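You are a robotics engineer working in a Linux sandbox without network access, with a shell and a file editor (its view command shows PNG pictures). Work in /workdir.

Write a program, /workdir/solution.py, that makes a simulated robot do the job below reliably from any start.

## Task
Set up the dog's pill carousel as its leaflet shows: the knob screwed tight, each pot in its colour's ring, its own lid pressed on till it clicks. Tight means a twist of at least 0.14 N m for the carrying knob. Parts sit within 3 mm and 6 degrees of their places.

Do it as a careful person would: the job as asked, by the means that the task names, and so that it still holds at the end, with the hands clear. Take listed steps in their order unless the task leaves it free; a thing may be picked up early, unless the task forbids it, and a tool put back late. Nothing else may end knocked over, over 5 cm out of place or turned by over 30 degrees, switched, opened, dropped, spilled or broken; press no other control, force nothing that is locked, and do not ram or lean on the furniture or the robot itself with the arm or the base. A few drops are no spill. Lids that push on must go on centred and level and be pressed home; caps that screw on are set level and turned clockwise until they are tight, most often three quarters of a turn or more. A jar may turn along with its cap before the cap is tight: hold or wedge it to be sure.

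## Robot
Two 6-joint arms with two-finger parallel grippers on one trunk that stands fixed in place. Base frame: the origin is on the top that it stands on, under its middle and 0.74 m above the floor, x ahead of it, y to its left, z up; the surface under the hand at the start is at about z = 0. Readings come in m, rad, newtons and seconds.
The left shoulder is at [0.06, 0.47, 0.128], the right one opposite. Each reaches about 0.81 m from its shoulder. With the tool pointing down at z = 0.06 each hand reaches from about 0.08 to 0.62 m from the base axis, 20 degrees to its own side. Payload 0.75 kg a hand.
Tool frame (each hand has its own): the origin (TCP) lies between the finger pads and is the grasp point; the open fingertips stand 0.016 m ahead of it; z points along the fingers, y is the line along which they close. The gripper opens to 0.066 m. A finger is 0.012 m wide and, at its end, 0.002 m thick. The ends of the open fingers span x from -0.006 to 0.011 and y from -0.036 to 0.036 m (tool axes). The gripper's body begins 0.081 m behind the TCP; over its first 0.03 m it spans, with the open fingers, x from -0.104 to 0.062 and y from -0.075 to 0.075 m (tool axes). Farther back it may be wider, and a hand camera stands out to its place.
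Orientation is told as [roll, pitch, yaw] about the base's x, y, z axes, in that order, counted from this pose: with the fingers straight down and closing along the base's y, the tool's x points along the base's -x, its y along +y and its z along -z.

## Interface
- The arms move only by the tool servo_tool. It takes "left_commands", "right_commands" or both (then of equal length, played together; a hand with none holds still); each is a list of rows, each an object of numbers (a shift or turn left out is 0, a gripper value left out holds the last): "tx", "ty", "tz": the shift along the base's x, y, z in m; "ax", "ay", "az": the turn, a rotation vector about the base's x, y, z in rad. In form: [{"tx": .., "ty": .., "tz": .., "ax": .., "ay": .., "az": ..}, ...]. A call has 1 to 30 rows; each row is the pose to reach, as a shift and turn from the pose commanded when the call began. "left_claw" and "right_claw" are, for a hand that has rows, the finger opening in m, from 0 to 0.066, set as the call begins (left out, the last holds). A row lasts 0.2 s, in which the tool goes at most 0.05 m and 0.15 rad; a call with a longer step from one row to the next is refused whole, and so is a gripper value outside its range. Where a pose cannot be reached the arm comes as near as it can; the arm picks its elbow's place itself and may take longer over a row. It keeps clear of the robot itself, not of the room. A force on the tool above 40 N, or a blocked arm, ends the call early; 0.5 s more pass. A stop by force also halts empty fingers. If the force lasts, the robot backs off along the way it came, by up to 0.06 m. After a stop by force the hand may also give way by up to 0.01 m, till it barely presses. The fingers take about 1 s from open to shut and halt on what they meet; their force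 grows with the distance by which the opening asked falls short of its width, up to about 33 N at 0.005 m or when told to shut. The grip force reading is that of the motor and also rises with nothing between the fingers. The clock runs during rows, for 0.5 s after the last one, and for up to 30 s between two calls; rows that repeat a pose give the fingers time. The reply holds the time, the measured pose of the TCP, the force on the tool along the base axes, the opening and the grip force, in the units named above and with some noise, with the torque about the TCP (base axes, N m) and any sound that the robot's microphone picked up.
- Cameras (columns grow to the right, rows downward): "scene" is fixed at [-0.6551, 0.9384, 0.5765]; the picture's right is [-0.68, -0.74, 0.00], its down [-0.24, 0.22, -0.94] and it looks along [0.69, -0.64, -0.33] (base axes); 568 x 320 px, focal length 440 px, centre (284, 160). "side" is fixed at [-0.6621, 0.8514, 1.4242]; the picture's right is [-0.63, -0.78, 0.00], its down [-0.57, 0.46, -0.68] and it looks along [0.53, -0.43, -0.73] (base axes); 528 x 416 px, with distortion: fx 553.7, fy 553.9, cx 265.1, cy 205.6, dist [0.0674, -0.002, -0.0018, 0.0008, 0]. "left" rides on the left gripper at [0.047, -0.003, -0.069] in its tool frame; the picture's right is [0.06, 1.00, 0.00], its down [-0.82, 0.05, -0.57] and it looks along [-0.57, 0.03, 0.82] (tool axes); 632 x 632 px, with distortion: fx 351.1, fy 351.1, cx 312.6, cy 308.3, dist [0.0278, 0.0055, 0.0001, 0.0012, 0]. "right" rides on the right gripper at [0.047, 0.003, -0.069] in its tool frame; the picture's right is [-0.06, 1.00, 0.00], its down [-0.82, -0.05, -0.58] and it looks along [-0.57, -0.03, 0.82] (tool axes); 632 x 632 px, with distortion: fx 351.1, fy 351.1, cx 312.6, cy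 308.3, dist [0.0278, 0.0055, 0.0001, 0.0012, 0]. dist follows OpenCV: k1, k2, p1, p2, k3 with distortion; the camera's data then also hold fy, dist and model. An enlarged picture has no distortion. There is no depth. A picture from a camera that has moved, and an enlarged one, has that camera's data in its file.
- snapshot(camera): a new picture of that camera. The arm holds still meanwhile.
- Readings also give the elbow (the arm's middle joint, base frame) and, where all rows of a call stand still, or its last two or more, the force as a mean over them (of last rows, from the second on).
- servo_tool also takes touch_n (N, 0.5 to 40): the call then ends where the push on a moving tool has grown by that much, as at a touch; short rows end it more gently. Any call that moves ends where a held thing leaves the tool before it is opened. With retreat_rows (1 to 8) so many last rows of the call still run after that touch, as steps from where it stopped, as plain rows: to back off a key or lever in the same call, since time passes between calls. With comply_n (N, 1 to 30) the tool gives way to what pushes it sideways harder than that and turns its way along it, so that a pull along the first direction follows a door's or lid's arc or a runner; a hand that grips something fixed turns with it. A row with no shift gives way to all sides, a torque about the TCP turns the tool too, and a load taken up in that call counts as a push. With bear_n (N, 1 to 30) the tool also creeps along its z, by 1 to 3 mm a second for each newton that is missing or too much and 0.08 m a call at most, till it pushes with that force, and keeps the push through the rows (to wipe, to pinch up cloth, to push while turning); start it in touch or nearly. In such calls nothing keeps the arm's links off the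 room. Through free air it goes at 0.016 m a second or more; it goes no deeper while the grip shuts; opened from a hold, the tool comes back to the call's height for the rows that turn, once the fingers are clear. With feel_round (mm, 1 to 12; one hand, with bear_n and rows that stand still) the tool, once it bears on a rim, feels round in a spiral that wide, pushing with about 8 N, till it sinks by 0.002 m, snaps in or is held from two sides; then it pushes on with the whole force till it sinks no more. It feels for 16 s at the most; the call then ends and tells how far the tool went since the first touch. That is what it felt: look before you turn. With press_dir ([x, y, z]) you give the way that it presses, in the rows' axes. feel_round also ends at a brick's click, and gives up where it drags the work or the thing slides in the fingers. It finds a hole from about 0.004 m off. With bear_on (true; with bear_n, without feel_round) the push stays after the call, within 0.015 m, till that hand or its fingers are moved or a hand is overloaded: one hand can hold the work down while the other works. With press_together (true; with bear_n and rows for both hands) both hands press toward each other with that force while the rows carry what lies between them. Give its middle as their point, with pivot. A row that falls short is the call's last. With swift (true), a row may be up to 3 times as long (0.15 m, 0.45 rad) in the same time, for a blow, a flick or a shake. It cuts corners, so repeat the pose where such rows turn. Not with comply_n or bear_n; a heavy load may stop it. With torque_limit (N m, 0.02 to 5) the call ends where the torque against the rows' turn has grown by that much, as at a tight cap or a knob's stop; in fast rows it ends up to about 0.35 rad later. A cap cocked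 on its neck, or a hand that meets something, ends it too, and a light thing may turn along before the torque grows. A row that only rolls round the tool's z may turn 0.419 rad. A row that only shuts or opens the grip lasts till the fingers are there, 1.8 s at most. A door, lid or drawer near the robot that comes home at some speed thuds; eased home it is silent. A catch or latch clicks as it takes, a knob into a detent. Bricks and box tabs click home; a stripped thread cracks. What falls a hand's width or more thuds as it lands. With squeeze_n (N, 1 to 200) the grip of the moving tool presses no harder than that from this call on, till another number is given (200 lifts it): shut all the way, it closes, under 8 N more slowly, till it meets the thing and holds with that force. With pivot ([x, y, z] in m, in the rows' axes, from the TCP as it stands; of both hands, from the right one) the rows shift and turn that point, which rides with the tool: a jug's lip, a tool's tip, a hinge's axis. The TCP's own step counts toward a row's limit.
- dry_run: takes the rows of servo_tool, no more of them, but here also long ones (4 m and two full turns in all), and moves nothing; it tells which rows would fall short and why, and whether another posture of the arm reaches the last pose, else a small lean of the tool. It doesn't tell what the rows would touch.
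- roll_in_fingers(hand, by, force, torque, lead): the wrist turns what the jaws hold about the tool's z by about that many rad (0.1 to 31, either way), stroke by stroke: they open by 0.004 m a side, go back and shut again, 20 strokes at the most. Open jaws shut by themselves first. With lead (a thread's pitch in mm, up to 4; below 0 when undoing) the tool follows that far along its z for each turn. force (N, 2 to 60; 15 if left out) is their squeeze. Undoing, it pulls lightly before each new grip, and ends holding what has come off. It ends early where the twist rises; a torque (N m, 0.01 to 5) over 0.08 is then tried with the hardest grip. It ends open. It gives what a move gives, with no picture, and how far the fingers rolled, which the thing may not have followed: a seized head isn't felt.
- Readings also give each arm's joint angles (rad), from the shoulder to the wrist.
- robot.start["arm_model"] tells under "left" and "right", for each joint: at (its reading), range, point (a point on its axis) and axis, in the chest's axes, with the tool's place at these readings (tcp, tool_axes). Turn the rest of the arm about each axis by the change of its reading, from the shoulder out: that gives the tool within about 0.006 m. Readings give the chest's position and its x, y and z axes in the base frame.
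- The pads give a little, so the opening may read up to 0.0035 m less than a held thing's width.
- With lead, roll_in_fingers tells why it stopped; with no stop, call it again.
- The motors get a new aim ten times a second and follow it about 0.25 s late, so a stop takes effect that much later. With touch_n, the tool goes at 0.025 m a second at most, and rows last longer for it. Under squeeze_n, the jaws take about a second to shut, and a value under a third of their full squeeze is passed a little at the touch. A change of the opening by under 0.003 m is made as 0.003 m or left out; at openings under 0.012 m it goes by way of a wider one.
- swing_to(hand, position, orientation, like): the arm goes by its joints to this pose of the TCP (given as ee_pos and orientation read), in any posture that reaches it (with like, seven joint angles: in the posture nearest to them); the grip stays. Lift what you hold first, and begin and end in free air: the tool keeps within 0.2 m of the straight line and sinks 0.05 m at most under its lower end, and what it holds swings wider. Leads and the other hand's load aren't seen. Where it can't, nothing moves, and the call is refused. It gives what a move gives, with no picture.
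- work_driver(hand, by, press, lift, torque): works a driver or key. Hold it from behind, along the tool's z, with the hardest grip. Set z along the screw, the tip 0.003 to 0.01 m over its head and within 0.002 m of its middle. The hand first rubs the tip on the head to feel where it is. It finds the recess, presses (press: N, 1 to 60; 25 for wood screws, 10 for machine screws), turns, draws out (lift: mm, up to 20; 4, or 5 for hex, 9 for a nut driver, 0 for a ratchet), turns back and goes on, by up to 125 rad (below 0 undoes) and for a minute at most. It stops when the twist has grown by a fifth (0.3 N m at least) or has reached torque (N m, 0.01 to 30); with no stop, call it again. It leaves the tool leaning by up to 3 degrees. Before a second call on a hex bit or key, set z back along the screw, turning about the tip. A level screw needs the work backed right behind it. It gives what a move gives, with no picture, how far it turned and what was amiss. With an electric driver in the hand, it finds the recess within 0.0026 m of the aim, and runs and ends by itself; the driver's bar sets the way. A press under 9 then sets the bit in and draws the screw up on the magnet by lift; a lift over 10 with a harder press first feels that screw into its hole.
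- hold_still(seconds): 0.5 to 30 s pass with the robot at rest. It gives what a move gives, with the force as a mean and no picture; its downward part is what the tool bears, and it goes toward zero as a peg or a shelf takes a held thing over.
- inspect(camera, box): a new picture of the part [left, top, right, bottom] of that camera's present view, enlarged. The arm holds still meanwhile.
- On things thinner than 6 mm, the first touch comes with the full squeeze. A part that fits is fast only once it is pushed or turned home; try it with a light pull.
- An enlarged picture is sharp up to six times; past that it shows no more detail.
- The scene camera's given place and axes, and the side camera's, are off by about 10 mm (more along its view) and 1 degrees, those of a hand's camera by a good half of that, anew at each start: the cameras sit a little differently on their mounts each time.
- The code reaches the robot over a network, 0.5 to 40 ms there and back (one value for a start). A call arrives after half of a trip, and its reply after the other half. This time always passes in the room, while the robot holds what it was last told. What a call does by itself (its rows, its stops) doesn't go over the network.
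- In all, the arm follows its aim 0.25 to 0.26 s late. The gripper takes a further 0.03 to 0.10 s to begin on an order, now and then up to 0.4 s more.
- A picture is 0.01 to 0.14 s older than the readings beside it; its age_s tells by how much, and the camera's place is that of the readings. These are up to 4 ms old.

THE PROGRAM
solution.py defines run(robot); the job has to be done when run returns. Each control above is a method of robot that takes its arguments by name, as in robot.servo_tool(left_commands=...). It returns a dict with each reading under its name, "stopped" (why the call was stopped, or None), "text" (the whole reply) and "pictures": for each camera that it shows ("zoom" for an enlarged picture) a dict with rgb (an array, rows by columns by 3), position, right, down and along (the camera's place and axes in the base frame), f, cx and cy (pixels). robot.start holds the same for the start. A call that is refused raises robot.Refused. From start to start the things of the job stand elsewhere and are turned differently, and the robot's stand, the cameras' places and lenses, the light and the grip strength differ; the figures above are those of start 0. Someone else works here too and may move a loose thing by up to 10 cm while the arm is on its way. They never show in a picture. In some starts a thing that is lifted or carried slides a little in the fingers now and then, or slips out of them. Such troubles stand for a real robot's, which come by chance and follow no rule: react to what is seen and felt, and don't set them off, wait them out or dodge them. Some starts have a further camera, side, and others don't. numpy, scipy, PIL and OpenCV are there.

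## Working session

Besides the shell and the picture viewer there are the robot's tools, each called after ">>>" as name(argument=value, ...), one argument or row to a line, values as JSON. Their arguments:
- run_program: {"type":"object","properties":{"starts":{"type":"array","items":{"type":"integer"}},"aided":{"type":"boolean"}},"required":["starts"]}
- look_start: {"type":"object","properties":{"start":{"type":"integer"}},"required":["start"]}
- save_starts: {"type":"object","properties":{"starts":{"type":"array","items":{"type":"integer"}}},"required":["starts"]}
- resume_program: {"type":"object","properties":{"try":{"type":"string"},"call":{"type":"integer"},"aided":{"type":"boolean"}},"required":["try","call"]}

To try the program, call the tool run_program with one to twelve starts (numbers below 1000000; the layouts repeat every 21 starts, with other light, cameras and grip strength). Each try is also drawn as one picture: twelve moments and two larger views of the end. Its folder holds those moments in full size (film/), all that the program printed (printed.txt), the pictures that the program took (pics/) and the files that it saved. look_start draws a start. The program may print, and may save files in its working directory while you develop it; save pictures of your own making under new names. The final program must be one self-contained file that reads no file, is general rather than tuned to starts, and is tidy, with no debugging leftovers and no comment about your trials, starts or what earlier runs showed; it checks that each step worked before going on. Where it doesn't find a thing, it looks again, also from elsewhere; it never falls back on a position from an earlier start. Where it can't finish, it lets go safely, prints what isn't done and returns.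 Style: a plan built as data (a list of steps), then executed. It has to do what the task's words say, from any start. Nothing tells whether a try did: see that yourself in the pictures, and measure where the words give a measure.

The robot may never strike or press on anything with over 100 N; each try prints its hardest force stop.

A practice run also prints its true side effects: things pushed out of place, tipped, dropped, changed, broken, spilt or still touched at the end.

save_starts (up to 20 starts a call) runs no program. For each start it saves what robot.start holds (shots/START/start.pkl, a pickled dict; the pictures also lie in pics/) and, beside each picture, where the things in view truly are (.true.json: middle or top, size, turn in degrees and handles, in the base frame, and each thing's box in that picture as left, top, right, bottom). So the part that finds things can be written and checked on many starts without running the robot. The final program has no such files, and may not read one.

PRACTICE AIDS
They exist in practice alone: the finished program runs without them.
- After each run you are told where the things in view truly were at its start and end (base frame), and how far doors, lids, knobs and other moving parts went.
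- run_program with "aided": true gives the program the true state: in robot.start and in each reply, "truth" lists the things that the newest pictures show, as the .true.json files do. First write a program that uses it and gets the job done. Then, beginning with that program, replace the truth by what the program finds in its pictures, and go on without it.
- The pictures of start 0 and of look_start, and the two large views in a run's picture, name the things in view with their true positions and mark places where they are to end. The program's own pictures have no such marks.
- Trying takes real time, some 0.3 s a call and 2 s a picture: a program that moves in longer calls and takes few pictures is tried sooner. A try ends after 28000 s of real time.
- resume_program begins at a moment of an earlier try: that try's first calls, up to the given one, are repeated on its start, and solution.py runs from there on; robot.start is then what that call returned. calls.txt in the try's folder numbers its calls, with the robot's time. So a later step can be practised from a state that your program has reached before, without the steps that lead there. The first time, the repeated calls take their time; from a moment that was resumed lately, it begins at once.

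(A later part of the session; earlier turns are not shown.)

```bash
cd /workdir; cat src/p1*.py src/p2*.py
```

```text
"""Set up a seven-day pill carousel: screw the knob on, seat the pots, press the lids on.

The arms are soft and their readings are off by several degrees, so each arm first calibrates
itself by looking at the carousel's base. Every later grasp and insertion is then steered by
fitting the outlines of the parts, which are all solids of revolution, to the hand camera's picture.
Units are metres, radians and newtons; poses are 4 x 4 matrices.
"""
from collections import namedtuple
from dataclasses import dataclass

import cv2
import numpy as np
from scipy.optimize import least_squares
from scipy.spatial.transform import Rotation


class Trouble(Exception):
    """A step did not go as planned."""


# ------------------------------------------------------------------------------ geometry

UP = np.array([0.0, 0.0, 1.0])
FINGERS_DOWN = np.diag([-1.0, 1.0, -1.0])
inv = np.linalg.inv
norm = np.linalg.norm


def turn(vector):
    return Rotation.from_rotvec(vector).as_matrix()


def turn_vector(matrix):
    return Rotation.from_matrix(matrix).as_rotvec()


def about(axis, angle):
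    """Rotation matrices about the x (0), y (1) or z (2) axis, for any array of angles."""
    i, j = (axis + 1) % 3, (axis + 2) % 3
    matrix = np.zeros(np.shape(angle) + (3, 3))
    matrix[..., axis, axis] = 1
    matrix[..., i, i] = matrix[..., j, j] = np.cos(angle)
    matrix[..., j, i] = np.sin(angle)
    matrix[..., i, j] = -np.sin(angle)
    return matrix


def pose(position=(0, 0, 0), rotation=np.eye(3)):
    matrix = np.zeros(np.broadcast_shapes(np.shape(position)[:-1], np.shape(rotation)[:-2]) + (4, 4))
    matrix[..., :3, :3], matrix[..., :3, 3], matrix[..., 3, 3] = rotation, position, 1
    return matrix


def twist(six):
    """The pose given by a shift and a rotation vector."""
    return pose(six[:3], turn(six[3:]))


def untwist(matrix):
    return np.concatenate([matrix[..., :3, 3], turn_vector(matrix[..., :3, :3])], -1)


def steps(start, goals):
    """The shifts and turns, along and about the base's axes, that lead from one pose to others."""
    return np.c_[goals[:, :3, 3] - start[:3, 3], turn_vector(goals[:, :3, :3] @ start[:3, :3].T)]


def placed(matrix, points):
    return points @ np.swapaxes(matrix[..., :3, :3], -1, -2) + matrix[..., None, :3, 3]


def raised(matrix, height):
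    return pose(UP * height) @ matrix


def unit(vector):
    return vector / norm(vector)


def heading(vector):
    return np.arctan2(vector[1], vector[0])


def wrap(angle):
    return (angle + np.pi) % (2 * np.pi) - np.pi


def swing(start, end):
    """The shortest rotation that takes one unit vector to another."""
    return Rotation.align_vectors([end], [start])[0].as_matrix()


def tilt(matrix):
    """How far a pose's z axis is from pointing up."""
    return np.arccos(np.clip(matrix[2, 2], -1, 1))


def level(matrix):
    """The nearest pose that stands upright on the table."""
    return pose(matrix[:3, 3] * [1, 1, 0], about(2, heading(matrix[:3, 0])))


def hand_axes(yaw, lean):
    """Tool axes with the fingers closing level; lean > 0 draws the tips back towards the camera's side."""
    return about(2, yaw) @ about(1, lean) @ FINGERS_DOWN


# ------------------------------------------------------------------------------ the parts

COLOURS = ("red", "orange", "yellow", "green", "blue", "purple", "pink")
HUE_AND_SATURATION = {"red": (-12, 10, 0.55), "orange": (10, 35, 0.68), "yellow": (37, 70, 0.5),
                      "green": (80, 170, 0.35), "blue": (200, 243, 0.42), "purple": (248, 300, 0.35),
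                      "pink": (305, 348, 0.25)}

# A part is a list of convex pieces, each a profile of (height, radius) from its underside up.
BASE_RADIUS, BASE_TOP, RING_TOP, RING_CIRCLE, STUD_TOP = 0.106, 0.02, 0.032, 0.061, 0.032
DISC = [(0.0054, 0.1047), (0.0067, BASE_RADIUS), (0.0182, BASE_RADIUS), (BASE_TOP, 0.1042)]
RING = [(BASE_TOP, 0.0218), (RING_TOP, 0.0218)]
FLUTED_HEAD = [(0.0575, 0.0076), (0.0634, 0.0158), (0.076, 0.0158), (0.0788, 0.013)]
SHAPES = {
    "pot": [[(0, 0.0174), (0.0006, 0.018), (0.033, 0.018), (0.034, 0.017)]],
    "lid": [[(0, 0.0212), (0.011, 0.0212), (0.0121, 0.0201)]],
    "knob": [[(0, 0.0178), (0.0096, 0.018), (0.0136, 0.014)], [(0.0136, 0.008), (0.0575, 0.008)], FLUTED_HEAD],
}
HEIGHT = {kind: pieces[-1][-1][0] for kind, pieces in SHAPES.items()}
RADIUS = {kind: max(r for piece in pieces for _, r in piece) for kind, pieces in SHAPES.items()}

Solid = namedtuple("Solid", "pose profile colour")


def ring_pose(colour):
    """Where a colour's ring is on the base; the days run clockwise."""
    angle = np.pi / 2 - COLOURS.index(colour) * 2 * np.pi / len(COLOURS)
    return pose([RING_CIRCLE * np.cos(angle), RING_CIRCLE * np.sin(angle), 0])


def base_solids(where=np.eye(4)):
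    return [Solid(where, DISC, "white")] + [Solid(where @ ring_pose(c), RING, c) for c in COLOURS]


def part_solids(kind, colour, where=np.eye(4)):
    return [Solid(where, profile, colour) for profile in SHAPES[kind]]


def shifted(matrix, solids):
    return [solid._replace(pose=matrix @ solid.pose) for solid in solids]


def bounds(solid):
    """Bottom, top and radius of the cylinder that encloses a solid."""
    return solid.profile[0][0], solid.profile[-1][0], max(r for _, r in solid.profile)


def rim_points(profile, count):
    angle = np.linspace(0, 2 * np.pi, count, endpoint=False)
    return np.vstack([np.c_[r * np.cos(angle), r * np.sin(angle), np.full(count, z)] for z, r in profile])


def distance_to(solid, points):
    """Signed distance of points from the cylinder that encloses a solid."""
    bottom, top, radius = bounds(solid)
    local = (points - solid.pose[:3, 3]) @ solid.pose[:3, :3]
    out = np.hypot(local[..., 0], local[..., 1]) - radius
    beyond = np.maximum(bottom - local[..., 2], local[..., 2] - top)
    return np.hypot(np.maximum(out, 0), np.maximum(beyond, 0)) + np.minimum(np.maximum(out, beyond), 0)


def hides(solid, eye, points):
    """Which points lie behind or inside a solid's cylinder, as seen from the eye."""
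    bottom, top, radius = bounds(solid)
    start = (eye - solid.pose[:3, 3]) @ solid.pose[:3, :3]
    ray = (points - eye) @ solid.pose[:3, :3] + 1e-12
    a, b = (ray[:, :2] ** 2).sum(1), ray[:, :2] @ start[:2]
    root = np.sqrt(np.maximum(b * b - a * (start[:2] @ start[:2] - radius ** 2), 0))
    ends = (np.array([[bottom], [top]]) - start[2]) / ray[:, 2]
    enter = np.maximum(np.maximum((-b - root) / a, ends.min(0)), 0)
    leave = np.minimum(np.minimum((-b + root) / a, ends.max(0)), 0.995)
    return enter < leave


# ------------------------------------------------------------------------------ the hand

OPEN = 0.066
TIP = np.array([0.0025, 0.0, 0.016])
# A finger's sections in the tool frame: z, least x, greatest x, thickness.
FINGER = [(0.016, -0.006, 0.011, 0.003), (-0.03, -0.014, 0.019, 0.02), (-0.081, -0.022, 0.027, 0.028)]
# Boxes in the tool frame: the gripper's body, the bracket behind it, the camera and the wrist.
HAND_BOXES = [((-0.035, -0.075, -0.111), (0.04, 0.075, -0.081)), ((-0.13, -0.025, -0.15), (-0.035, 0.025, -0.092)),
              ((0.035, -0.02, -0.111), (0.062, 0.02, -0.069)), ((-0.04, -0.04, -0.22), (0.04, 0.04, -0.111))]


def finger_points(opening, side, depths=None):
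    """Points on the surface of one finger (side is +1 or -1), in the tool frame."""
    z, low, high, thick = np.array(FINGER[::-1]).T
    return np.array([(x, side * (opening / 2 + y), depth)
                     for depth in (z if depths is None else depths)
                     for x in np.linspace(np.interp(depth, z, low), np.interp(depth, z, high), 3)
                     for y in (0, np.interp(depth, z, thick))])


def box_points(low, high):
    axes = [np.linspace(a, b, 2 + int((b - a) / 0.028)) for a, b in zip(low, high)]
    points = np.stack(np.meshgrid(*axes), -1).reshape(-1, 3)
    return points[(np.isclose(points, low) | np.isclose(points, high)).any(1)]


BODY_POINTS = np.vstack([box_points(*box) for box in HAND_BOXES])


def both_fingers(opening):
    depths = (0.016, 0.008, 0, -0.01, -0.02, -0.03, -0.045, -0.06)
    return np.vstack([finger_points(opening, side, depths) for side in (1, -1)])

# ------------------------------------------------------------------------------ seeing

Fit = namedtuple("Fit", "pose information support count")


class View:
    """A hand camera's picture, sorted by colour, with the pose from which it was taken."""

    def __init__(self, picture):
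        self.focal = np.array([picture["f"], picture.get("fy", picture["f"])], float)
        self.centre = np.array([picture["cx"], picture["cy"]], float)
        self.distortion = np.array(picture.get("dist", np.zeros(5)), float)
        self.image = cv2.GaussianBlur(picture["rgb"].astype(np.float32) / 255, (0, 0), 0.7)
        self.size = np.array(self.image.shape[1::-1])
        self.pose = camera_pose(picture)
        self.fingers = np.zeros(self.image.shape[:2], np.uint8)
        hue, saturation, value = cv2.split(cv2.cvtColor(self.image, cv2.COLOR_RGB2HSV))
        masks = {name: ((hue - low) % 360 < high - low) & (saturation > least) & (value > 0.1)
                 for name, (low, high, least) in HUE_AND_SATURATION.items()}
        masks["table"] = (hue > 12) & (hue < 38) & (saturation > 0.3) & ~masks["orange"]
        masks["white"] = (saturation < 0.25) & (value > 0.3)
        masks["grey"] = (saturation < 0.3) & (value > 0.06)
        self.value = value
        self.masks = {name: mask.astype(np.uint8) for name, mask in masks.items()}

    def distort(self, local):
        """Pixels of points that are given in the camera's own frame."""
        depth = np.maximum(local[..., 2], 1e-3)
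        x, y = np.clip(local[..., 0] / depth, -9, 9), np.clip(local[..., 1] / depth, -9, 9)
        k1, k2, p1, p2, k3 = self.distortion
        r2 = np.minimum(x * x + y * y, 3)
        gain = 1 + r2 * (k1 + r2 * (k2 + r2 * k3))
        bent = np.stack([x * gain + 2 * p1 * x * y + p2 * (r2 + 2 * x * x),
                         y * gain + p1 * (r2 + 2 * y * y) + 2 * p2 * x * y], -1)
        return bent * self.focal + self.centre

    def local(self, points):
        return (points - self.pose[:3, 3]) @ self.pose[:3, :3]

    def pixels(self, points):
        return self.distort(self.local(points))

    def on_plane(self, pixels, height):
        """Where the rays through the pixels meet the level plane at that height."""
        matrix = np.array([[self.focal[0], 0, self.centre[0]], [0, self.focal[1], self.centre[1]], [0, 0, 1]])
        flat = cv2.undistortPoints(np.reshape(pixels, (-1, 1, 2)).astype(float), matrix, self.distortion)[:, 0]
        rays = np.c_[flat, np.ones(len(flat))] @ self.pose[:3, :3].T
        return self.pose[:3, 3] + rays * ((height - self.pose[2, 3]) / np.minimum(rays[:, 2:], -1e-3))

    @staticmethod
    def sample(image, pixels, outside=0):
        pixels = np.asarray(pixels, np.float32)
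        flat = pixels if pixels.ndim == 3 else pixels[None]
        smooth = cv2.INTER_NEAREST if image.dtype == np.uint8 else cv2.INTER_LINEAR
        values = cv2.remap(image, flat, None, smooth, borderMode=cv2.BORDER_CONSTANT, borderValue=(outside,) * 3)
        return values if pixels.ndim == 3 else values[0]

    def shows(self, points):
        """Which points are within the picture and not behind a finger."""
        return self.sample(self.fingers, self.pixels(points), outside=1) == 0

    def shadow(self, clouds, margin=0):
        """A mask of the convex hulls of these clouds of points."""
        mask = np.zeros(self.image.shape[:2], np.uint8)
        for cloud in clouds:
            local = self.local(cloud)
            local = local[local[:, 2] > 0.004]
            if len(local) > 2:
                cv2.fillConvexPoly(mask, cv2.convexHull(self.distort(local).round().astype(np.int32)), 1)
        return cv2.dilate(mask, round_kernel(margin)) if margin else mask

    def silhouette(self, solids, margin=0):
        return self.shadow([placed(s.pose, rim_points(s.profile, 32)) for s in solids], margin)

    def outline(self, solid):
        """Points along a solid's outline, with their outward normals in the picture."""
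        points = placed(solid.pose, rim_points(solid.profile, 120))
        local = self.local(points)
        ahead = local[:, 2] > 0.01
        if ahead.sum() < 30:
            return np.zeros((0, 3)), np.zeros((0, 2))
        points, flat = points[ahead], local[ahead, :2] / local[ahead, 2:] * self.focal
        hull = cv2.convexHull(flat.astype(np.float32), returnPoints=False)[:, 0]
        hull = np.r_[hull, hull[0]]
        length = np.r_[0, np.cumsum(norm(np.diff(flat[hull], axis=0), axis=1))]
        count = int(np.clip(length[-1] / 3, 24, 600))
        along = (np.arange(count) + 0.5) * length[-1] / count
        k = np.searchsorted(length, along) - 1
        share = ((along - length[k]) / (length[k + 1] - length[k]))[:, None]
        first, second = points[hull[k]], points[hull[k + 1]]
        tangent = self.pixels(second) - self.pixels(first)
        normal = np.c_[tangent[:, 1], -tangent[:, 0]] / np.maximum(norm(tangent, axis=1), 1e-9)[:, None]
        return first * (1 - share) + second * share, normal

    def edges(self, pixels, normals, colour, reach):
        """Along each normal, the nearest edge that has this colour on its inner side only."""
        steps = np.arange(-reach - 4, reach + 4.01, 0.5)
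        lines = pixels[:, None] + normals[:, None] * steps[None, :, None]
        shade = self.sample(self.image, lines)
        slope = np.pad(norm(shade[:, 2:] - shade[:, :-2], axis=2), ((0, 0), (1, 1)))
        hidden = self.sample(self.fingers, lines, outside=1)
        i = np.arange(8, len(steps) - 8)
        good = slope[:, i] >= np.maximum.reduce([slope[:, i + k] for k in range(-4, 5)])
        good &= (slope[:, i] > 0.025) & (hidden[:, i - 4] + hidden[:, i + 6] == 0)
        inner = self.sample(self.masks[colour], lines)
        outer = self.sample(self.masks["table"], lines) if colour == "white" else 1 - inner
        differs = outer[:, i + 4] + outer[:, i + 6] == 2
        if colour == "grey":
            differs |= shade[:, i + 4, 1] > 1.3 * shade[:, i - 4, 1]
        good &= (inner[:, i - 3] + inner[:, i - 5] > 0) & differs
        rows = np.arange(len(pixels))
        best = np.where(good, np.abs(steps[i]), np.inf).argmin(1)
        before, peak, after = (slope[rows, i[best] + k] for k in (-1, 0, 1))
        offset = steps[i[best]] + 0.25 * (before - after) / np.minimum(before - 2 * peak + after, -1e-9)
        return pixels + normals * offset[:, None], good[rows, best]

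    def match(self, solids, others, reach):
        """Pair the visible outline points of the solids with edges.

        Returns the points, their normals, the edges, how many pixels off they may be, and how many were visible.
        """
        pairs, count = [(np.zeros((0, 3)), np.zeros((0, 2)), np.zeros((0, 2)), np.zeros(0))], 0
        for solid in solids:
            points, normals = self.outline(solid)
            if not len(points):
                continue
            pixels = self.pixels(points)
            seen = self.sample(self.fingers, pixels + 3 * normals, outside=1) == 0
            behind = points + (points - self.pose[:3, 3]) * 2
            for other in solids + others:
                if other is not solid and other.profile != DISC:
                    alike = other.colour == solid.colour
                    seen &= ~hides(other, self.pose[:3, 3], behind if alike else points)
            if seen.any():
                rough = 0.0007 if solid.profile == FLUTED_HEAD else 0.00025
                leeway = max(1, rough * self.focal[0] / norm(points.mean(0) - self.pose[:3, 3]))
                edge, found = self.edges(pixels[seen], normals[seen], solid.colour, round(reach + leeway - 1))
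                pairs.append((points[seen][found], normals[seen][found], edge[found], np.full(found.sum(), leeway)))
                count += seen.sum()
        return [np.concatenate(column) for column in zip(*pairs)] + [count]

    def fit(self, solids, guess, doubt, search, others=()):
        """Move a body (solids in its own frame) from the guess until its outline lies on the picture's edges.

        doubt holds the guess's standard deviations along and about the body's axes, search is how far
        away (m) edges are first looked for, and others are known solids that may hide the body.
        """
        where, weight = guess, np.asarray(doubt, float) ** -2
        first = np.clip(search * self.focal[0] / norm(self.local(guess[:3, 3])), 2, 60)
        reaches = [first] + [r for r in (40, 27, 18, 12, 8, 5, 3) if r <= first] + [2, 2]
        for reach in reaches:
            points, normals, edges, leeway, count = self.match(shifted(where, solids), list(others), reach)
            if len(points) < 6:
                return Fit(guess, np.zeros((6, 6)), 0.0, count)
            points, scale = placed(inv(where), points), np.maximum(leeway / 2, reach / 4)
            for _ in range(5):
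                local = self.local(placed(where, points))
                miss = ((self.distort(local) - edges) * normals).sum(1)
                pull = normals * self.focal
                pull = np.c_[pull, -(pull * local[:, :2]).sum(1) / local[:, 2]] / local[:, 2:]
                pull = pull @ self.pose[:3, :3].T @ where[:3, :3]
                jacobian = np.c_[pull, np.cross(points, pull)]
                weighted = jacobian.T / (4 * (scale ** 2 + miss ** 2))
                information = weighted @ jacobian
                slope = weighted @ miss + weight * untwist(inv(guess) @ where)
                where = where @ twist(-np.linalg.solve(information + np.diag(weight), slope))
        return Fit(where, information, (np.abs(miss) < leeway).sum() / count, count)

    def brightness(self, where, height, radius):
        """Brightness at the visible points of a circle round a body's axis."""
        points = placed(where, rim_points([(height, radius)], 36))
        return self.sample(self.value, self.pixels(points))[self.shows(points)]

    def blobs(self, colour, ignore):
        """Filled outlines of the patches of a colour, leaving out what lies in the mask."""
        mask = cv2.morphologyEx(self.masks[colour] & (1 - (ignore | self.fingers)), cv2.MORPH_OPEN, round_kernel(1))
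        mask = cv2.morphologyEx(mask, cv2.MORPH_CLOSE, round_kernel(2))
        for contour in cv2.findContours(mask, cv2.RETR_EXTERNAL, cv2.CHAIN_APPROX_SIMPLE)[0]:
            if cv2.contourArea(contour) > 100:
                yield cv2.drawContours(np.zeros_like(mask), [contour], 0, 1, -1)

    def search_base(self):
        """The level pose at which the pattern of seven coloured rings best matches the picture."""
        cell, pad = 0.004, 16
        xs, ys = np.arange(-0.1, 0.7, cell), np.arange(-0.5, 0.5, cell)
        pixels = self.pixels(np.stack(np.meshgrid(xs, ys, [(BASE_TOP + RING_TOP) / 2]), -1)[:, :, 0])
        spot, disc = (round_kernel(round(r / cell)).astype(np.float32) for r in (0.024, BASE_RADIUS))
        band = round_kernel(round(0.14 / cell)).astype(np.float32) - np.pad(disc, round(0.14 / cell) - len(disc) // 2)

        def share(name, kernel):
            return cv2.filter2D(self.sample(self.masks[name], pixels).astype(np.float32), -1, kernel / kernel.sum())

        maps = {colour: np.pad(np.minimum(share(colour, spot), 0.45), pad) for colour in COLOURS}
        on_table = np.minimum(share("table", band) / 0.3, 1) * (share("table", disc) < 0.25)
        best = (-1, None)
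        for yaw in np.arange(0, 2 * np.pi, 0.07):
            score = 0
            for colour, found in maps.items():
                j, i = pad + np.round(about(2, yaw) @ ring_pose(colour)[:3, 3] / cell).astype(int)[:2]
                score = score + found[i:i + len(ys), j:j + len(xs)]
            score = score * on_table
            i, j = np.unravel_index(score.argmax(), score.shape)
            if score[i, j] > best[0]:
                best = (score[i, j], pose([xs[j], ys[i], 0], about(2, yaw)))
        return best[1] if best[0] > 0.8 else None


def round_kernel(radius):
    return cv2.getStructuringElement(cv2.MORPH_ELLIPSE, (2 * radius + 1, 2 * radius + 1))


def camera_pose(picture):
    axes = np.c_[picture["right"], picture["down"], picture["along"]]
    return pose(picture["position"], Rotation.from_matrix(axes).as_matrix())
```

```bash
cd /workdir; cat src/p3*.py src/p4*.py
```

```text
# ------------------------------------------------------------------------------ the arms

ROW_KEYS = ("tx", "ty", "tz", "ax", "ay", "az")
MOST_ROWS = 30
FINEST = np.array([0.0008, 0.0008, 0.001, 0.002, 0.002, 0.004])
# Joint ranges used in planning; shoulder and elbow are counted from the stretched, upright arm.
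JOINT_LOW = np.array([-2.9, -1.2, 0.22, -2.2, 0.25, -2.95])
JOINT_HIGH = np.array([2.9, 1.38, 2.82, 2.2, 2.14, 2.95])
JOINT_STIFFNESS = np.array([430, 430, 150, 55, 55, 25])
# An arm's errors: six joint offsets, the camera's shift and turn on its mount, three sag factors.
ERROR_MEAN = np.r_[np.zeros(12), 0.005, 0.005, 0.004]
ERROR_DOUBT = np.r_[0.025, 0.012, 0.015, 0.04, 0.04, 0.04, 0.004, 0.004, 0.008, 0.008, 0.008, 0.008, 0.008, 0.004, 0.003]


class Arm:
    """One arm. Poses and joint angles are true ones, corrected for the arm's errors, unless called read."""

    def __init__(self, robot, side):
        self.robot, self.side, self.reply = robot, side, robot.start
        model = robot.start["arm_model"][side]
        shoulder, elbow, wrist = (np.array(model["point"][k]) for k in (1, 3, 5))
        self.shoulder = shoulder + robot.start["chest position"]
        self.lengths = norm(elbow - shoulder), norm(wrist - elbow), norm(model["tcp"] - wrist)
        self.inward = -np.sign(self.shoulder[1])
        self.mount = inv(self.read_pose()) @ camera_pose(robot.start["pictures"][side])
        self.errors = ERROR_MEAN.copy()
        self.calibrated = False
        self.opening = OPEN
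        self.load = self.in_hand = None
        self.heard = ""
        # A joint rests off its command: by lead under the arm's weight, give or take band for its friction.
        self.command = self.read_q
        self.lead = np.zeros(6)
        self.band = np.array([0.003, 0.006, 0.003, 0.001, 0.001, 0.002])
        self.way = np.zeros(6)

    # ---- kinematics

    def links(self, q):
        """Axes of the upper arm, forearm, wrist and tool; the z axis of each points along it."""
        upper = about(2, q[..., 0]) @ about(1, q[..., 1])
        fore = upper @ about(1, q[..., 2])
        wrist = fore @ about(2, q[..., 3]) @ about(1, q[..., 4])
        return upper, fore, wrist, wrist @ about(2, q[..., 5])

    def forward(self, q):
        upper, fore, _, tool = self.links(q)
        return pose(self.shoulder + sum(link[..., 2] * size for link, size in zip((upper, fore, tool), self.lengths)), tool)

    def inverse(self, tool):
        """Joint angles for tool poses, with the elbow up; a pose too far away gives a stretched elbow."""
        upper, fore, hand = self.lengths
        wrist = tool[..., :3, 3] - tool[..., :3, 2] * hand - self.shoulder
        waist = np.arctan2(wrist[..., 1], wrist[..., 0])
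        elbow = np.arccos(np.clip(((wrist ** 2).sum(-1) - upper ** 2 - fore ** 2) / (2 * upper * fore), -1, 0.985))
        shoulder = (np.arctan2(np.hypot(wrist[..., 0], wrist[..., 1]), wrist[..., 2])
                    - np.arctan2(fore * np.sin(elbow), upper + fore * np.cos(elbow)))
        rest = np.swapaxes(about(2, waist) @ about(1, shoulder + elbow), -1, -2) @ tool[..., :3, :3]
        return np.stack([waist, shoulder, elbow, np.arctan2(rest[..., 1, 2], rest[..., 0, 2]),
                         np.arccos(np.clip(rest[..., 2, 2], -1, 1)), np.arctan2(rest[..., 2, 1], -rest[..., 2, 0])], -1)

    def reaches(self, tool):
        q = self.inverse(tool) - self.errors[:6]
        return ((q > JOINT_LOW) & (q < JOINT_HIGH)).all(-1)

    def correction(self, q, errors):
        """What has to be added to joint readings: their offsets and the sag under the arm's weight."""
        upper, fore, wrist, tool = self.links(q)
        hand = np.cross(tool[..., 2], -UP)
        sag = np.zeros(q.shape)
        sag[..., 2] = errors[12] * ((np.cross(fore[..., 2], -UP) + 0.2 * hand) * upper[..., 1]).sum(-1)
        sag[..., 3] = errors[13] * (hand * fore[..., 2]).sum(-1)
        sag[..., 4] = errors[14] * (hand * wrist[..., 1]).sum(-1)
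        return errors[:6] + sag

    def true_camera(self, read_q, errors):
        return self.forward(read_q + self.correction(read_q, errors)) @ self.mount @ twist(errors[6:12])

    def read_pose(self):
        rotation = Rotation.from_euler("xyz", self.reply[f"{self.side}_orientation"]).as_matrix()
        return pose(self.reply[f"{self.side}_ee_pos"], rotation @ FINGERS_DOWN)

    @property
    def read_q(self):
        return self.inverse(self.read_pose())

    @property
    def q(self):
        return self.read_q + self.correction(self.read_q, self.errors)

    @property
    def pose(self):
        return self.forward(self.q)

    @property
    def camera(self):
        """The camera's pose in the tool frame."""
        return self.mount @ twist(self.errors[6:12])

    @property
    def width(self):
        return self.reply[f"{self.side}_grip_width"]

    # ---- looking

    def look(self):
        """A picture from this hand, with the fingers masked; view.tool is the tool's pose at that moment."""
        view = View(self.robot.snapshot(camera=self.side)["pictures"][self.side])
        view.read_q = self.inverse(view.pose @ inv(self.mount))
        view.pose = self.true_camera(view.read_q, self.errors)
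        view.tool = view.pose @ inv(self.camera)
        depths = np.linspace(FINGER[0][0], FINGER[-1][0], 12)
        fingers = [placed(view.tool, finger_points(self.width, side, depths)) for side in (1, -1)]
        view.fingers = view.shadow(fingers, 4 if self.calibrated else 12)
        return view

    # ---- moving

    def servo(self, commands, **options):
        """Play a list of joint commands in one call."""
        rows = steps(self.forward(self.command), self.forward(np.asarray(commands)))
        options[f"{self.side}_commands"] = [dict(zip(ROW_KEYS, map(float, row))) for row in rows]
        self.reply = self.robot.servo_tool(**options)
        self.command = self.read_q + self.lead if self.reply["stopped"] else commands[-1]
        self.heard += f" {self.reply.get('heard', '')}"
        if self.reply.get('heard') or self.reply['stopped']: log('  !!', self.side, self.reply['clock'], self.reply.get('heard'), self.reply['stopped'])
        return self.reply

    def spaced(self, path, step):
        """Evenly spaced joint positions along a path, at most step (m) and three times that (rad) apart."""
        fine = np.vstack([np.linspace(a, b, 8, endpoint=False) for a, b in zip(path, path[1:])] + [path[-1:]])
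        tools = self.forward(fine)
        moves = untwist(inv(tools[:-1]) @ tools[1:])
        length = np.r_[0, np.cumsum(np.maximum(norm(moves[:, :3], axis=1), norm(moves[:, 3:], axis=1) / 3) + 1e-9)]
        marks = np.linspace(0, length[-1], int(np.ceil(length[-1] / step)) + 1)
        return np.stack([np.interp(marks, length, joint) for joint in fine.T], -1)

    def follow(self, path, step=0.032, free=True):
        """Go through true joint positions, leading each joint by its friction in the way it has to go.

        A move that ends in free air shows how far the joints fall short, and the leads are adjusted by that.
        """
        path = np.atleast_2d(path)
        path = self.spaced(np.vstack([self.read_q, path - self.correction(path, self.errors)]), step)
        ways, anchor, way = [], path[0], np.zeros(6)
        for q in path[1:]:
            moving = np.abs(q - anchor) > FINEST
            way, anchor = np.where(moving, np.sign(q - anchor), way), np.where(moving, q, anchor)
            ways.append(way)
        commands = path[1:] + self.lead + self.band * np.array(ways)
        self.play(np.vstack([commands, commands[-1:]]))
        if free:
            short = path[-1] - self.read_q
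            turned = (way * self.way < 0) & (np.abs(path[-1] - path[0]).max() < 0.05)
            self.band = np.clip(self.band + turned * np.clip(0.2 * (way * short - 0.001), -0.002, 0.001), 0, 0.015)
            self.lead += 0.75 * (self.command - self.read_q - self.band * way - self.lead)
        self.way = np.where(way != 0, way, self.way)

    def play(self, commands):
        """Send joint commands in as many calls as they need, with no row longer than is allowed."""
        rows = [self.command]
        for command in commands:
            rows.extend(self.spaced(np.array([rows[-1], command]), 0.045)[1:])
        for first in range(1, len(rows), MOST_ROWS):
            stopped = self.servo(rows[first:first + MOST_ROWS])["stopped"]
            if stopped:
                raise Trouble(f"the {self.side} arm was stopped: {stopped}")

    def reset(self):
        """Command the present pose outright; after a contact, the command is not known otherwise."""
        self.command, self.lead = self.read_q, np.zeros(6)
        self.reply = self.robot.swing_to(hand=self.side, position=self.reply[f"{self.side}_ee_pos"],
                                         orientation=self.reply[f"{self.side}_orientation"],
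                                         like=self.reply[f"{self.side}_joint angles"])

    def miss(self, goal):
        """How far the fingertips are from where they are to be; a turn counts with a lever of 5 cm."""
        error = untwist(inv(goal @ pose(TIP)) @ self.pose @ pose(TIP))
        return max(norm(error[:3]), 0.05 * norm(error[3:5]))

    def settle(self, goal, within, tries=6):
        """Correct the tool's pose in free air until it is that near the goal; tells whether it got there."""
        for _ in range(tries):
            if self.miss(goal) < within:
                return True
            self.follow(self.inverse(goal))
        return self.miss(goal) < within

    def slide(self, goal, step=0.01, free=True):
        """Move the tool along a straight line."""
        start = self.pose
        shift, rotation = goal[:3, 3] - start[:3, 3], turn_vector(goal[:3, :3] @ start[:3, :3].T)
        shares = np.linspace(0, 1, 3 + int(norm(shift) / 0.01 + norm(rotation) / 0.05))[1:, None]
        tools = pose(start[:3, 3] + shares * shift, turn(shares * rotation) @ start[:3, :3])
        self.follow(self.inverse(tools), step, free)

    def press(self, force):
        """Bear straight down on what the tool touches, by leading each joint for the torque that it lacks."""
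        felt = np.r_[self.reply[f"{self.side}_contact_force"], self.reply[f"{self.side}_moment"]]
        levers = steps(self.forward(self.read_q), self.forward(self.read_q + 1e-5 * np.eye(6))) / 1e-5
        change = levers @ (felt - [0, 0, force, 0, 0, 0]) / JOINT_STIFFNESS
        self.play(self.command + np.outer([0.5, 1, 1], change))

    def relax(self):
        """Stop pushing and stay."""
        self.play([self.read_q + self.lead] * 2)

    def claw(self, opening, **options):
        """Set the fingers' opening, with the arm at rest, and wait until they are there."""
        self.opening = float(opening)
        self.servo([self.command] * 4, **{f"{self.side}_claw": self.opening}, **options)


def solve_errors(arm, sightings):
    """The arm's errors that best explain its sightings of the base, each (read joints, base as seen, weights).

    The base may have been moved between two sightings, so breaks in the series are tried as well.
    Returns the errors, the base's last pose and the mean squared misfit.
    """
    joints, seen, weights = (np.array(column) for column in zip(*sightings))

    def solve(breaks, errors):
        period = np.searchsorted(sorted(breaks), np.arange(len(seen)), side="right")
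        found = arm.true_camera(joints, errors) @ seen
        rough = np.array([found[period == k][0] for k in range(len(breaks) + 1)])
        start = np.r_[errors, np.c_[rough[:, :2, 3], np.arctan2(rough[:, 1, 0], rough[:, 0, 0])].ravel()]

        def bases(x):
            flat = x[len(errors):].reshape(-1, 3)
            return pose(flat * [1, 1, 0], about(2, flat[:, 2]))

        def misfit(x):
            gaps = untwist(inv(arm.true_camera(joints, x[:len(errors)]) @ seen) @ bases(x)[period])
            return np.r_[(weights @ gaps[..., None]).ravel(), (x[:len(errors)] - ERROR_MEAN) / ERROR_DOUBT]

        best = least_squares(misfit, start, x_scale=0.01, loss="soft_l1", f_scale=2, max_nfev=30)
        return best.cost + 15 * len(breaks), best.x[:len(errors)], bases(best.x)[-1], breaks, np.mean(best.fun ** 2)

    best = solve([], arm.errors)
    while best[4] > 3 and len(best[3]) < min(2, len(seen) - 1):
        other = min((solve(best[3] + [k], ERROR_MEAN) for k in range(1, len(seen)) if k not in best[3]),
                    key=lambda solution: solution[0])
        if other[0] >= best[0]:
            break
        best = other
    return best[1], best[2], best[4]


def sighting(view, fit):
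    """What solve_errors needs to know about one fit of the base."""
    spread = inv(fit.information + np.eye(6)) + np.diag([2e-4] * 3 + [1e-3] * 3) ** 2
    return view.read_q, inv(view.pose) @ fit.pose, np.linalg.cholesky(inv(spread)).T


# ------------------------------------------------------------------------------ the bench

LID_DEPTH = 0.009
MAP_CELL = 0.01
MAP_X, MAP_Y = np.arange(0.0, 0.9, MAP_CELL), np.arange(-0.9, 0.9, MAP_CELL)


@dataclass
class Part:
    kind: str
    colour: str
    pose: np.ndarray = None
    seated: bool = False
    lift: float = 0.0  # how far a seated part still is above its place
    last_seen: np.ndarray = None

    def __str__(self):
        return "the knob" if self.kind == "knob" else f"the {self.colour} {self.kind}"

    def __eq__(self, other):
        return self is other

    @property
    def seat(self):
        """Where it belongs, in the base's frame."""
        if self.kind == "knob":
            return pose(UP * BASE_TOP)
        return raised(ring_pose(self.colour), BASE_TOP + (HEIGHT["pot"] - LID_DEPTH) * (self.kind == "lid"))

    @property
    def middle(self):
        return self.pose[:3, 3] + self.pose[:3, 2] * HEIGHT[self.kind] / 2

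    def lose(self):
        if self.pose is not None:
            self.last_seen = self.middle
        self.pose, self.seated = None, False

    def solids(self, where=np.eye(4)):
        return part_solids(self.kind, self.colour, where)

    def looks_right(self, view, where):
        """A pot's top is a dark opening, a lid's is not."""
        if self.kind == "knob":
            return True
        inside, rim = (view.brightness(where, HEIGHT[self.kind], radius) for radius in (0.009, 0.0165))
        if min(len(inside), len(rim)) < 20:
            return False
        return (np.median(inside) < 0.7 * np.percentile(rim, 75)) == (self.kind == "pot")


def lying(kind, middle, yaw):
    """The pose of a part on its side, with its axis heading that way and its own x axis up."""
    droop = 0.04 if kind == "knob" else 0
    axes = about(2, yaw) @ about(1, droop) @ np.array([[0, 0, 1], [0, -1, 0], [1, 0, 0]])
    return pose(middle - axes[:, 2] * HEIGHT[kind] / 2, axes)


def doubt_of(where, spread):
    """How a part that rests on the table in this pose may differ from it, along and about its own axes."""
    if abs(where[2, 2]) > 0.7:
        return [spread, spread, 0.0007, 0.004, 0.004, 1e-4]
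    return [0.0007, spread, spread, 25 * spread, 0.004, 1e-4]


class Bench:
    """What is known about the table: the base, the parts, the robot's own fixtures and the backdrop."""

    def __init__(self, shoulders):
        self.base = None
        self.parts = {(kind, colour): Part(kind, colour) for kind in ("pot", "lid") for colour in COLOURS}
        self.parts["knob", "grey"] = Part("knob", "grey")
        self.fixtures = [Solid(pose(), [(0, 0.048), (0.05, 0.048)], None),
                         Solid(pose(rotation=about(1, -0.27)), [(0, 0.036), (0.7, 0.036)], None)]
        for shoulder in shoulders:
            foot = pose(shoulder * [1, 1, 0])
            self.fixtures += [Solid(foot, [(0, 0.105), (0.02, 0.105)], None), Solid(foot, [(0, 0.065), (0.16, 0.065)], None)]
        self.bare = np.zeros((len(MAP_Y), len(MAP_X)), np.uint8)
        self.backdrop = np.full(len(MAP_Y), 0.4)

    def move_base(self, where):
        self.base = where
        for part in self.parts.values():
            if part.seated:
                part.pose = where @ raised(part.seat, part.lift)

    def solids(self, without=()):
        found = [s for part in self.parts.values() if part.pose is not None and part not in without
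                 for s in part.solids(part.pose)]
        return found + (base_solids(self.base) if self.base is not None else [])

    def guesses(self, view, part):
        """Poses in which the part might be resting, going by the patches of its colour in the picture."""
        known = [s for s in self.solids([p for p in self.parts.values() if not p.seated]) if s.profile != DISC]
        for blob in view.blobs(part.colour, view.silhouette(known, 2)):
            around = (cv2.dilate(blob, round_kernel(9)) > cv2.dilate(blob, round_kernel(3))) & (view.fingers == 0)
            if view.masks["table"][around].sum() < 0.3 * around.sum():
                continue
            if part.kind == "knob":
                height = RADIUS["knob"] - 0.0013
                spots = view.on_plane(np.argwhere(blob)[::3, ::-1], height)
                spread, axes = np.linalg.eigh(np.cov(spots[:, :2].T))
                if 0.012 < spread[1] ** 0.5 < 0.045 and spread[0] ** 0.5 < 0.02:
                    yield from (lying("knob", spots.mean(0), heading(way * axes[:, 1])) for way in (1, -1))
                continue
            depth = cv2.distanceTransform(blob, cv2.DIST_L2, 5)
            for _ in range(2):
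                _, radius, _, centre = cv2.minMaxLoc(depth)
                spot = view.on_plane(centre, HEIGHT[part.kind] / 2)[0]
                if 0.008 < radius * view.local(spot)[2] / view.focal[0] < 0.03:
                    yield pose(spot * [1, 1, 0])
                cv2.circle(depth, centre, round(1.5 * radius), 0, -1)

    def spot(self, view, part):
        """The best fit of a loose part in this picture, or None."""
        others = self.solids([p for p in self.parts.values() if p.colour == part.colour and not p.seated])
        fits = [view.fit(part.solids(), guess, doubt_of(guess, 0.01), 0.008, others)
                for guess in self.guesses(view, part) if norm(view.local(guess[:3, 3])) < 0.6]
        fits = [fit for fit in fits if fit.support > 0.5 and fit.count > 25 and part.looks_right(view, fit.pose)]
        return max(fits, key=lambda fit: fit.support, default=None)

    def map_table(self, view):
        """Note where bare table is seen. The backdrop (leaflet, wall) begins where it ends, row by row."""
        cells = np.stack(np.meshgrid(MAP_X, MAP_Y, [0.0]), -1)[:, :, 0]
        clear = cv2.morphologyEx(view.masks["table"], cv2.MORPH_OPEN, round_kernel(4))
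        self.bare |= view.sample(clear, view.pixels(cells)) & (norm(cells - view.pose[:3, 3], axis=2) < 0.7)
        self.bare |= distance_to(Solid(self.base, DISC, None), cells) < 0.02
        hidden = cv2.morphologyEx(1 - self.bare, cv2.MORPH_OPEN, round_kernel(4)) & (MAP_X > 0.4)
        self.backdrop = MAP_X[hidden.argmax(1)]

    def clearance(self, tools, points, without=()):
        """For each tool pose, the least distance of these points of the hand from anything on the table."""
        points = placed(tools, points)
        gap = np.full(points.shape[:-1], 1.0)
        low, high = points.reshape(-1, 3).min(0) - 0.17, points.reshape(-1, 3).max(0) + 0.17
        for solid in self.solids(without) + self.fixtures:
            if (solid.pose[:2, 3] > low[:2]).all() and (solid.pose[:2, 3] < high[:2]).all():
                gap = np.minimum(gap, distance_to(solid, points))
        nearest = np.min([np.roll(self.backdrop, k) for k in range(-2, 3)], 0)
        limit = np.minimum(np.interp(points[..., 1], MAP_Y, nearest) + 0.35 * points[..., 2], max(nearest.max(), 0.6))
        return np.minimum(gap, limit - points[..., 0]).min(-1)

    def free_spots(self, part, shoulders):
        """Upright poses for the part on open table near it, well within reach from these shoulders."""
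        spots = np.stack(np.meshgrid(np.arange(0.08, 0.5, 0.03), np.arange(-0.6, 0.6, 0.03), [0.0]), -1).reshape(-1, 3)
        reach = norm((spots[:, None] - shoulders)[..., :2], axis=2)
        room = self.clearance(pose(spots), np.array([UP * 0.01]), [part])
        cost = (norm(spots - part.middle, axis=1) + 10 * np.maximum(0.07 - room, 0)
                + 10 * np.maximum(np.abs(reach - 0.38) - 0.14, 0).max(1))
        cost[room < RADIUS[part.kind] + 0.012] = np.inf
        chosen = []
        while len(chosen) < 6 and np.isfinite(cost.min()):
            chosen.append(spots[cost.argmin()])
            cost[norm(spots - chosen[-1], axis=1) < 0.05] = np.inf
        return pose(np.reshape(chosen, (-1, 3)))
```

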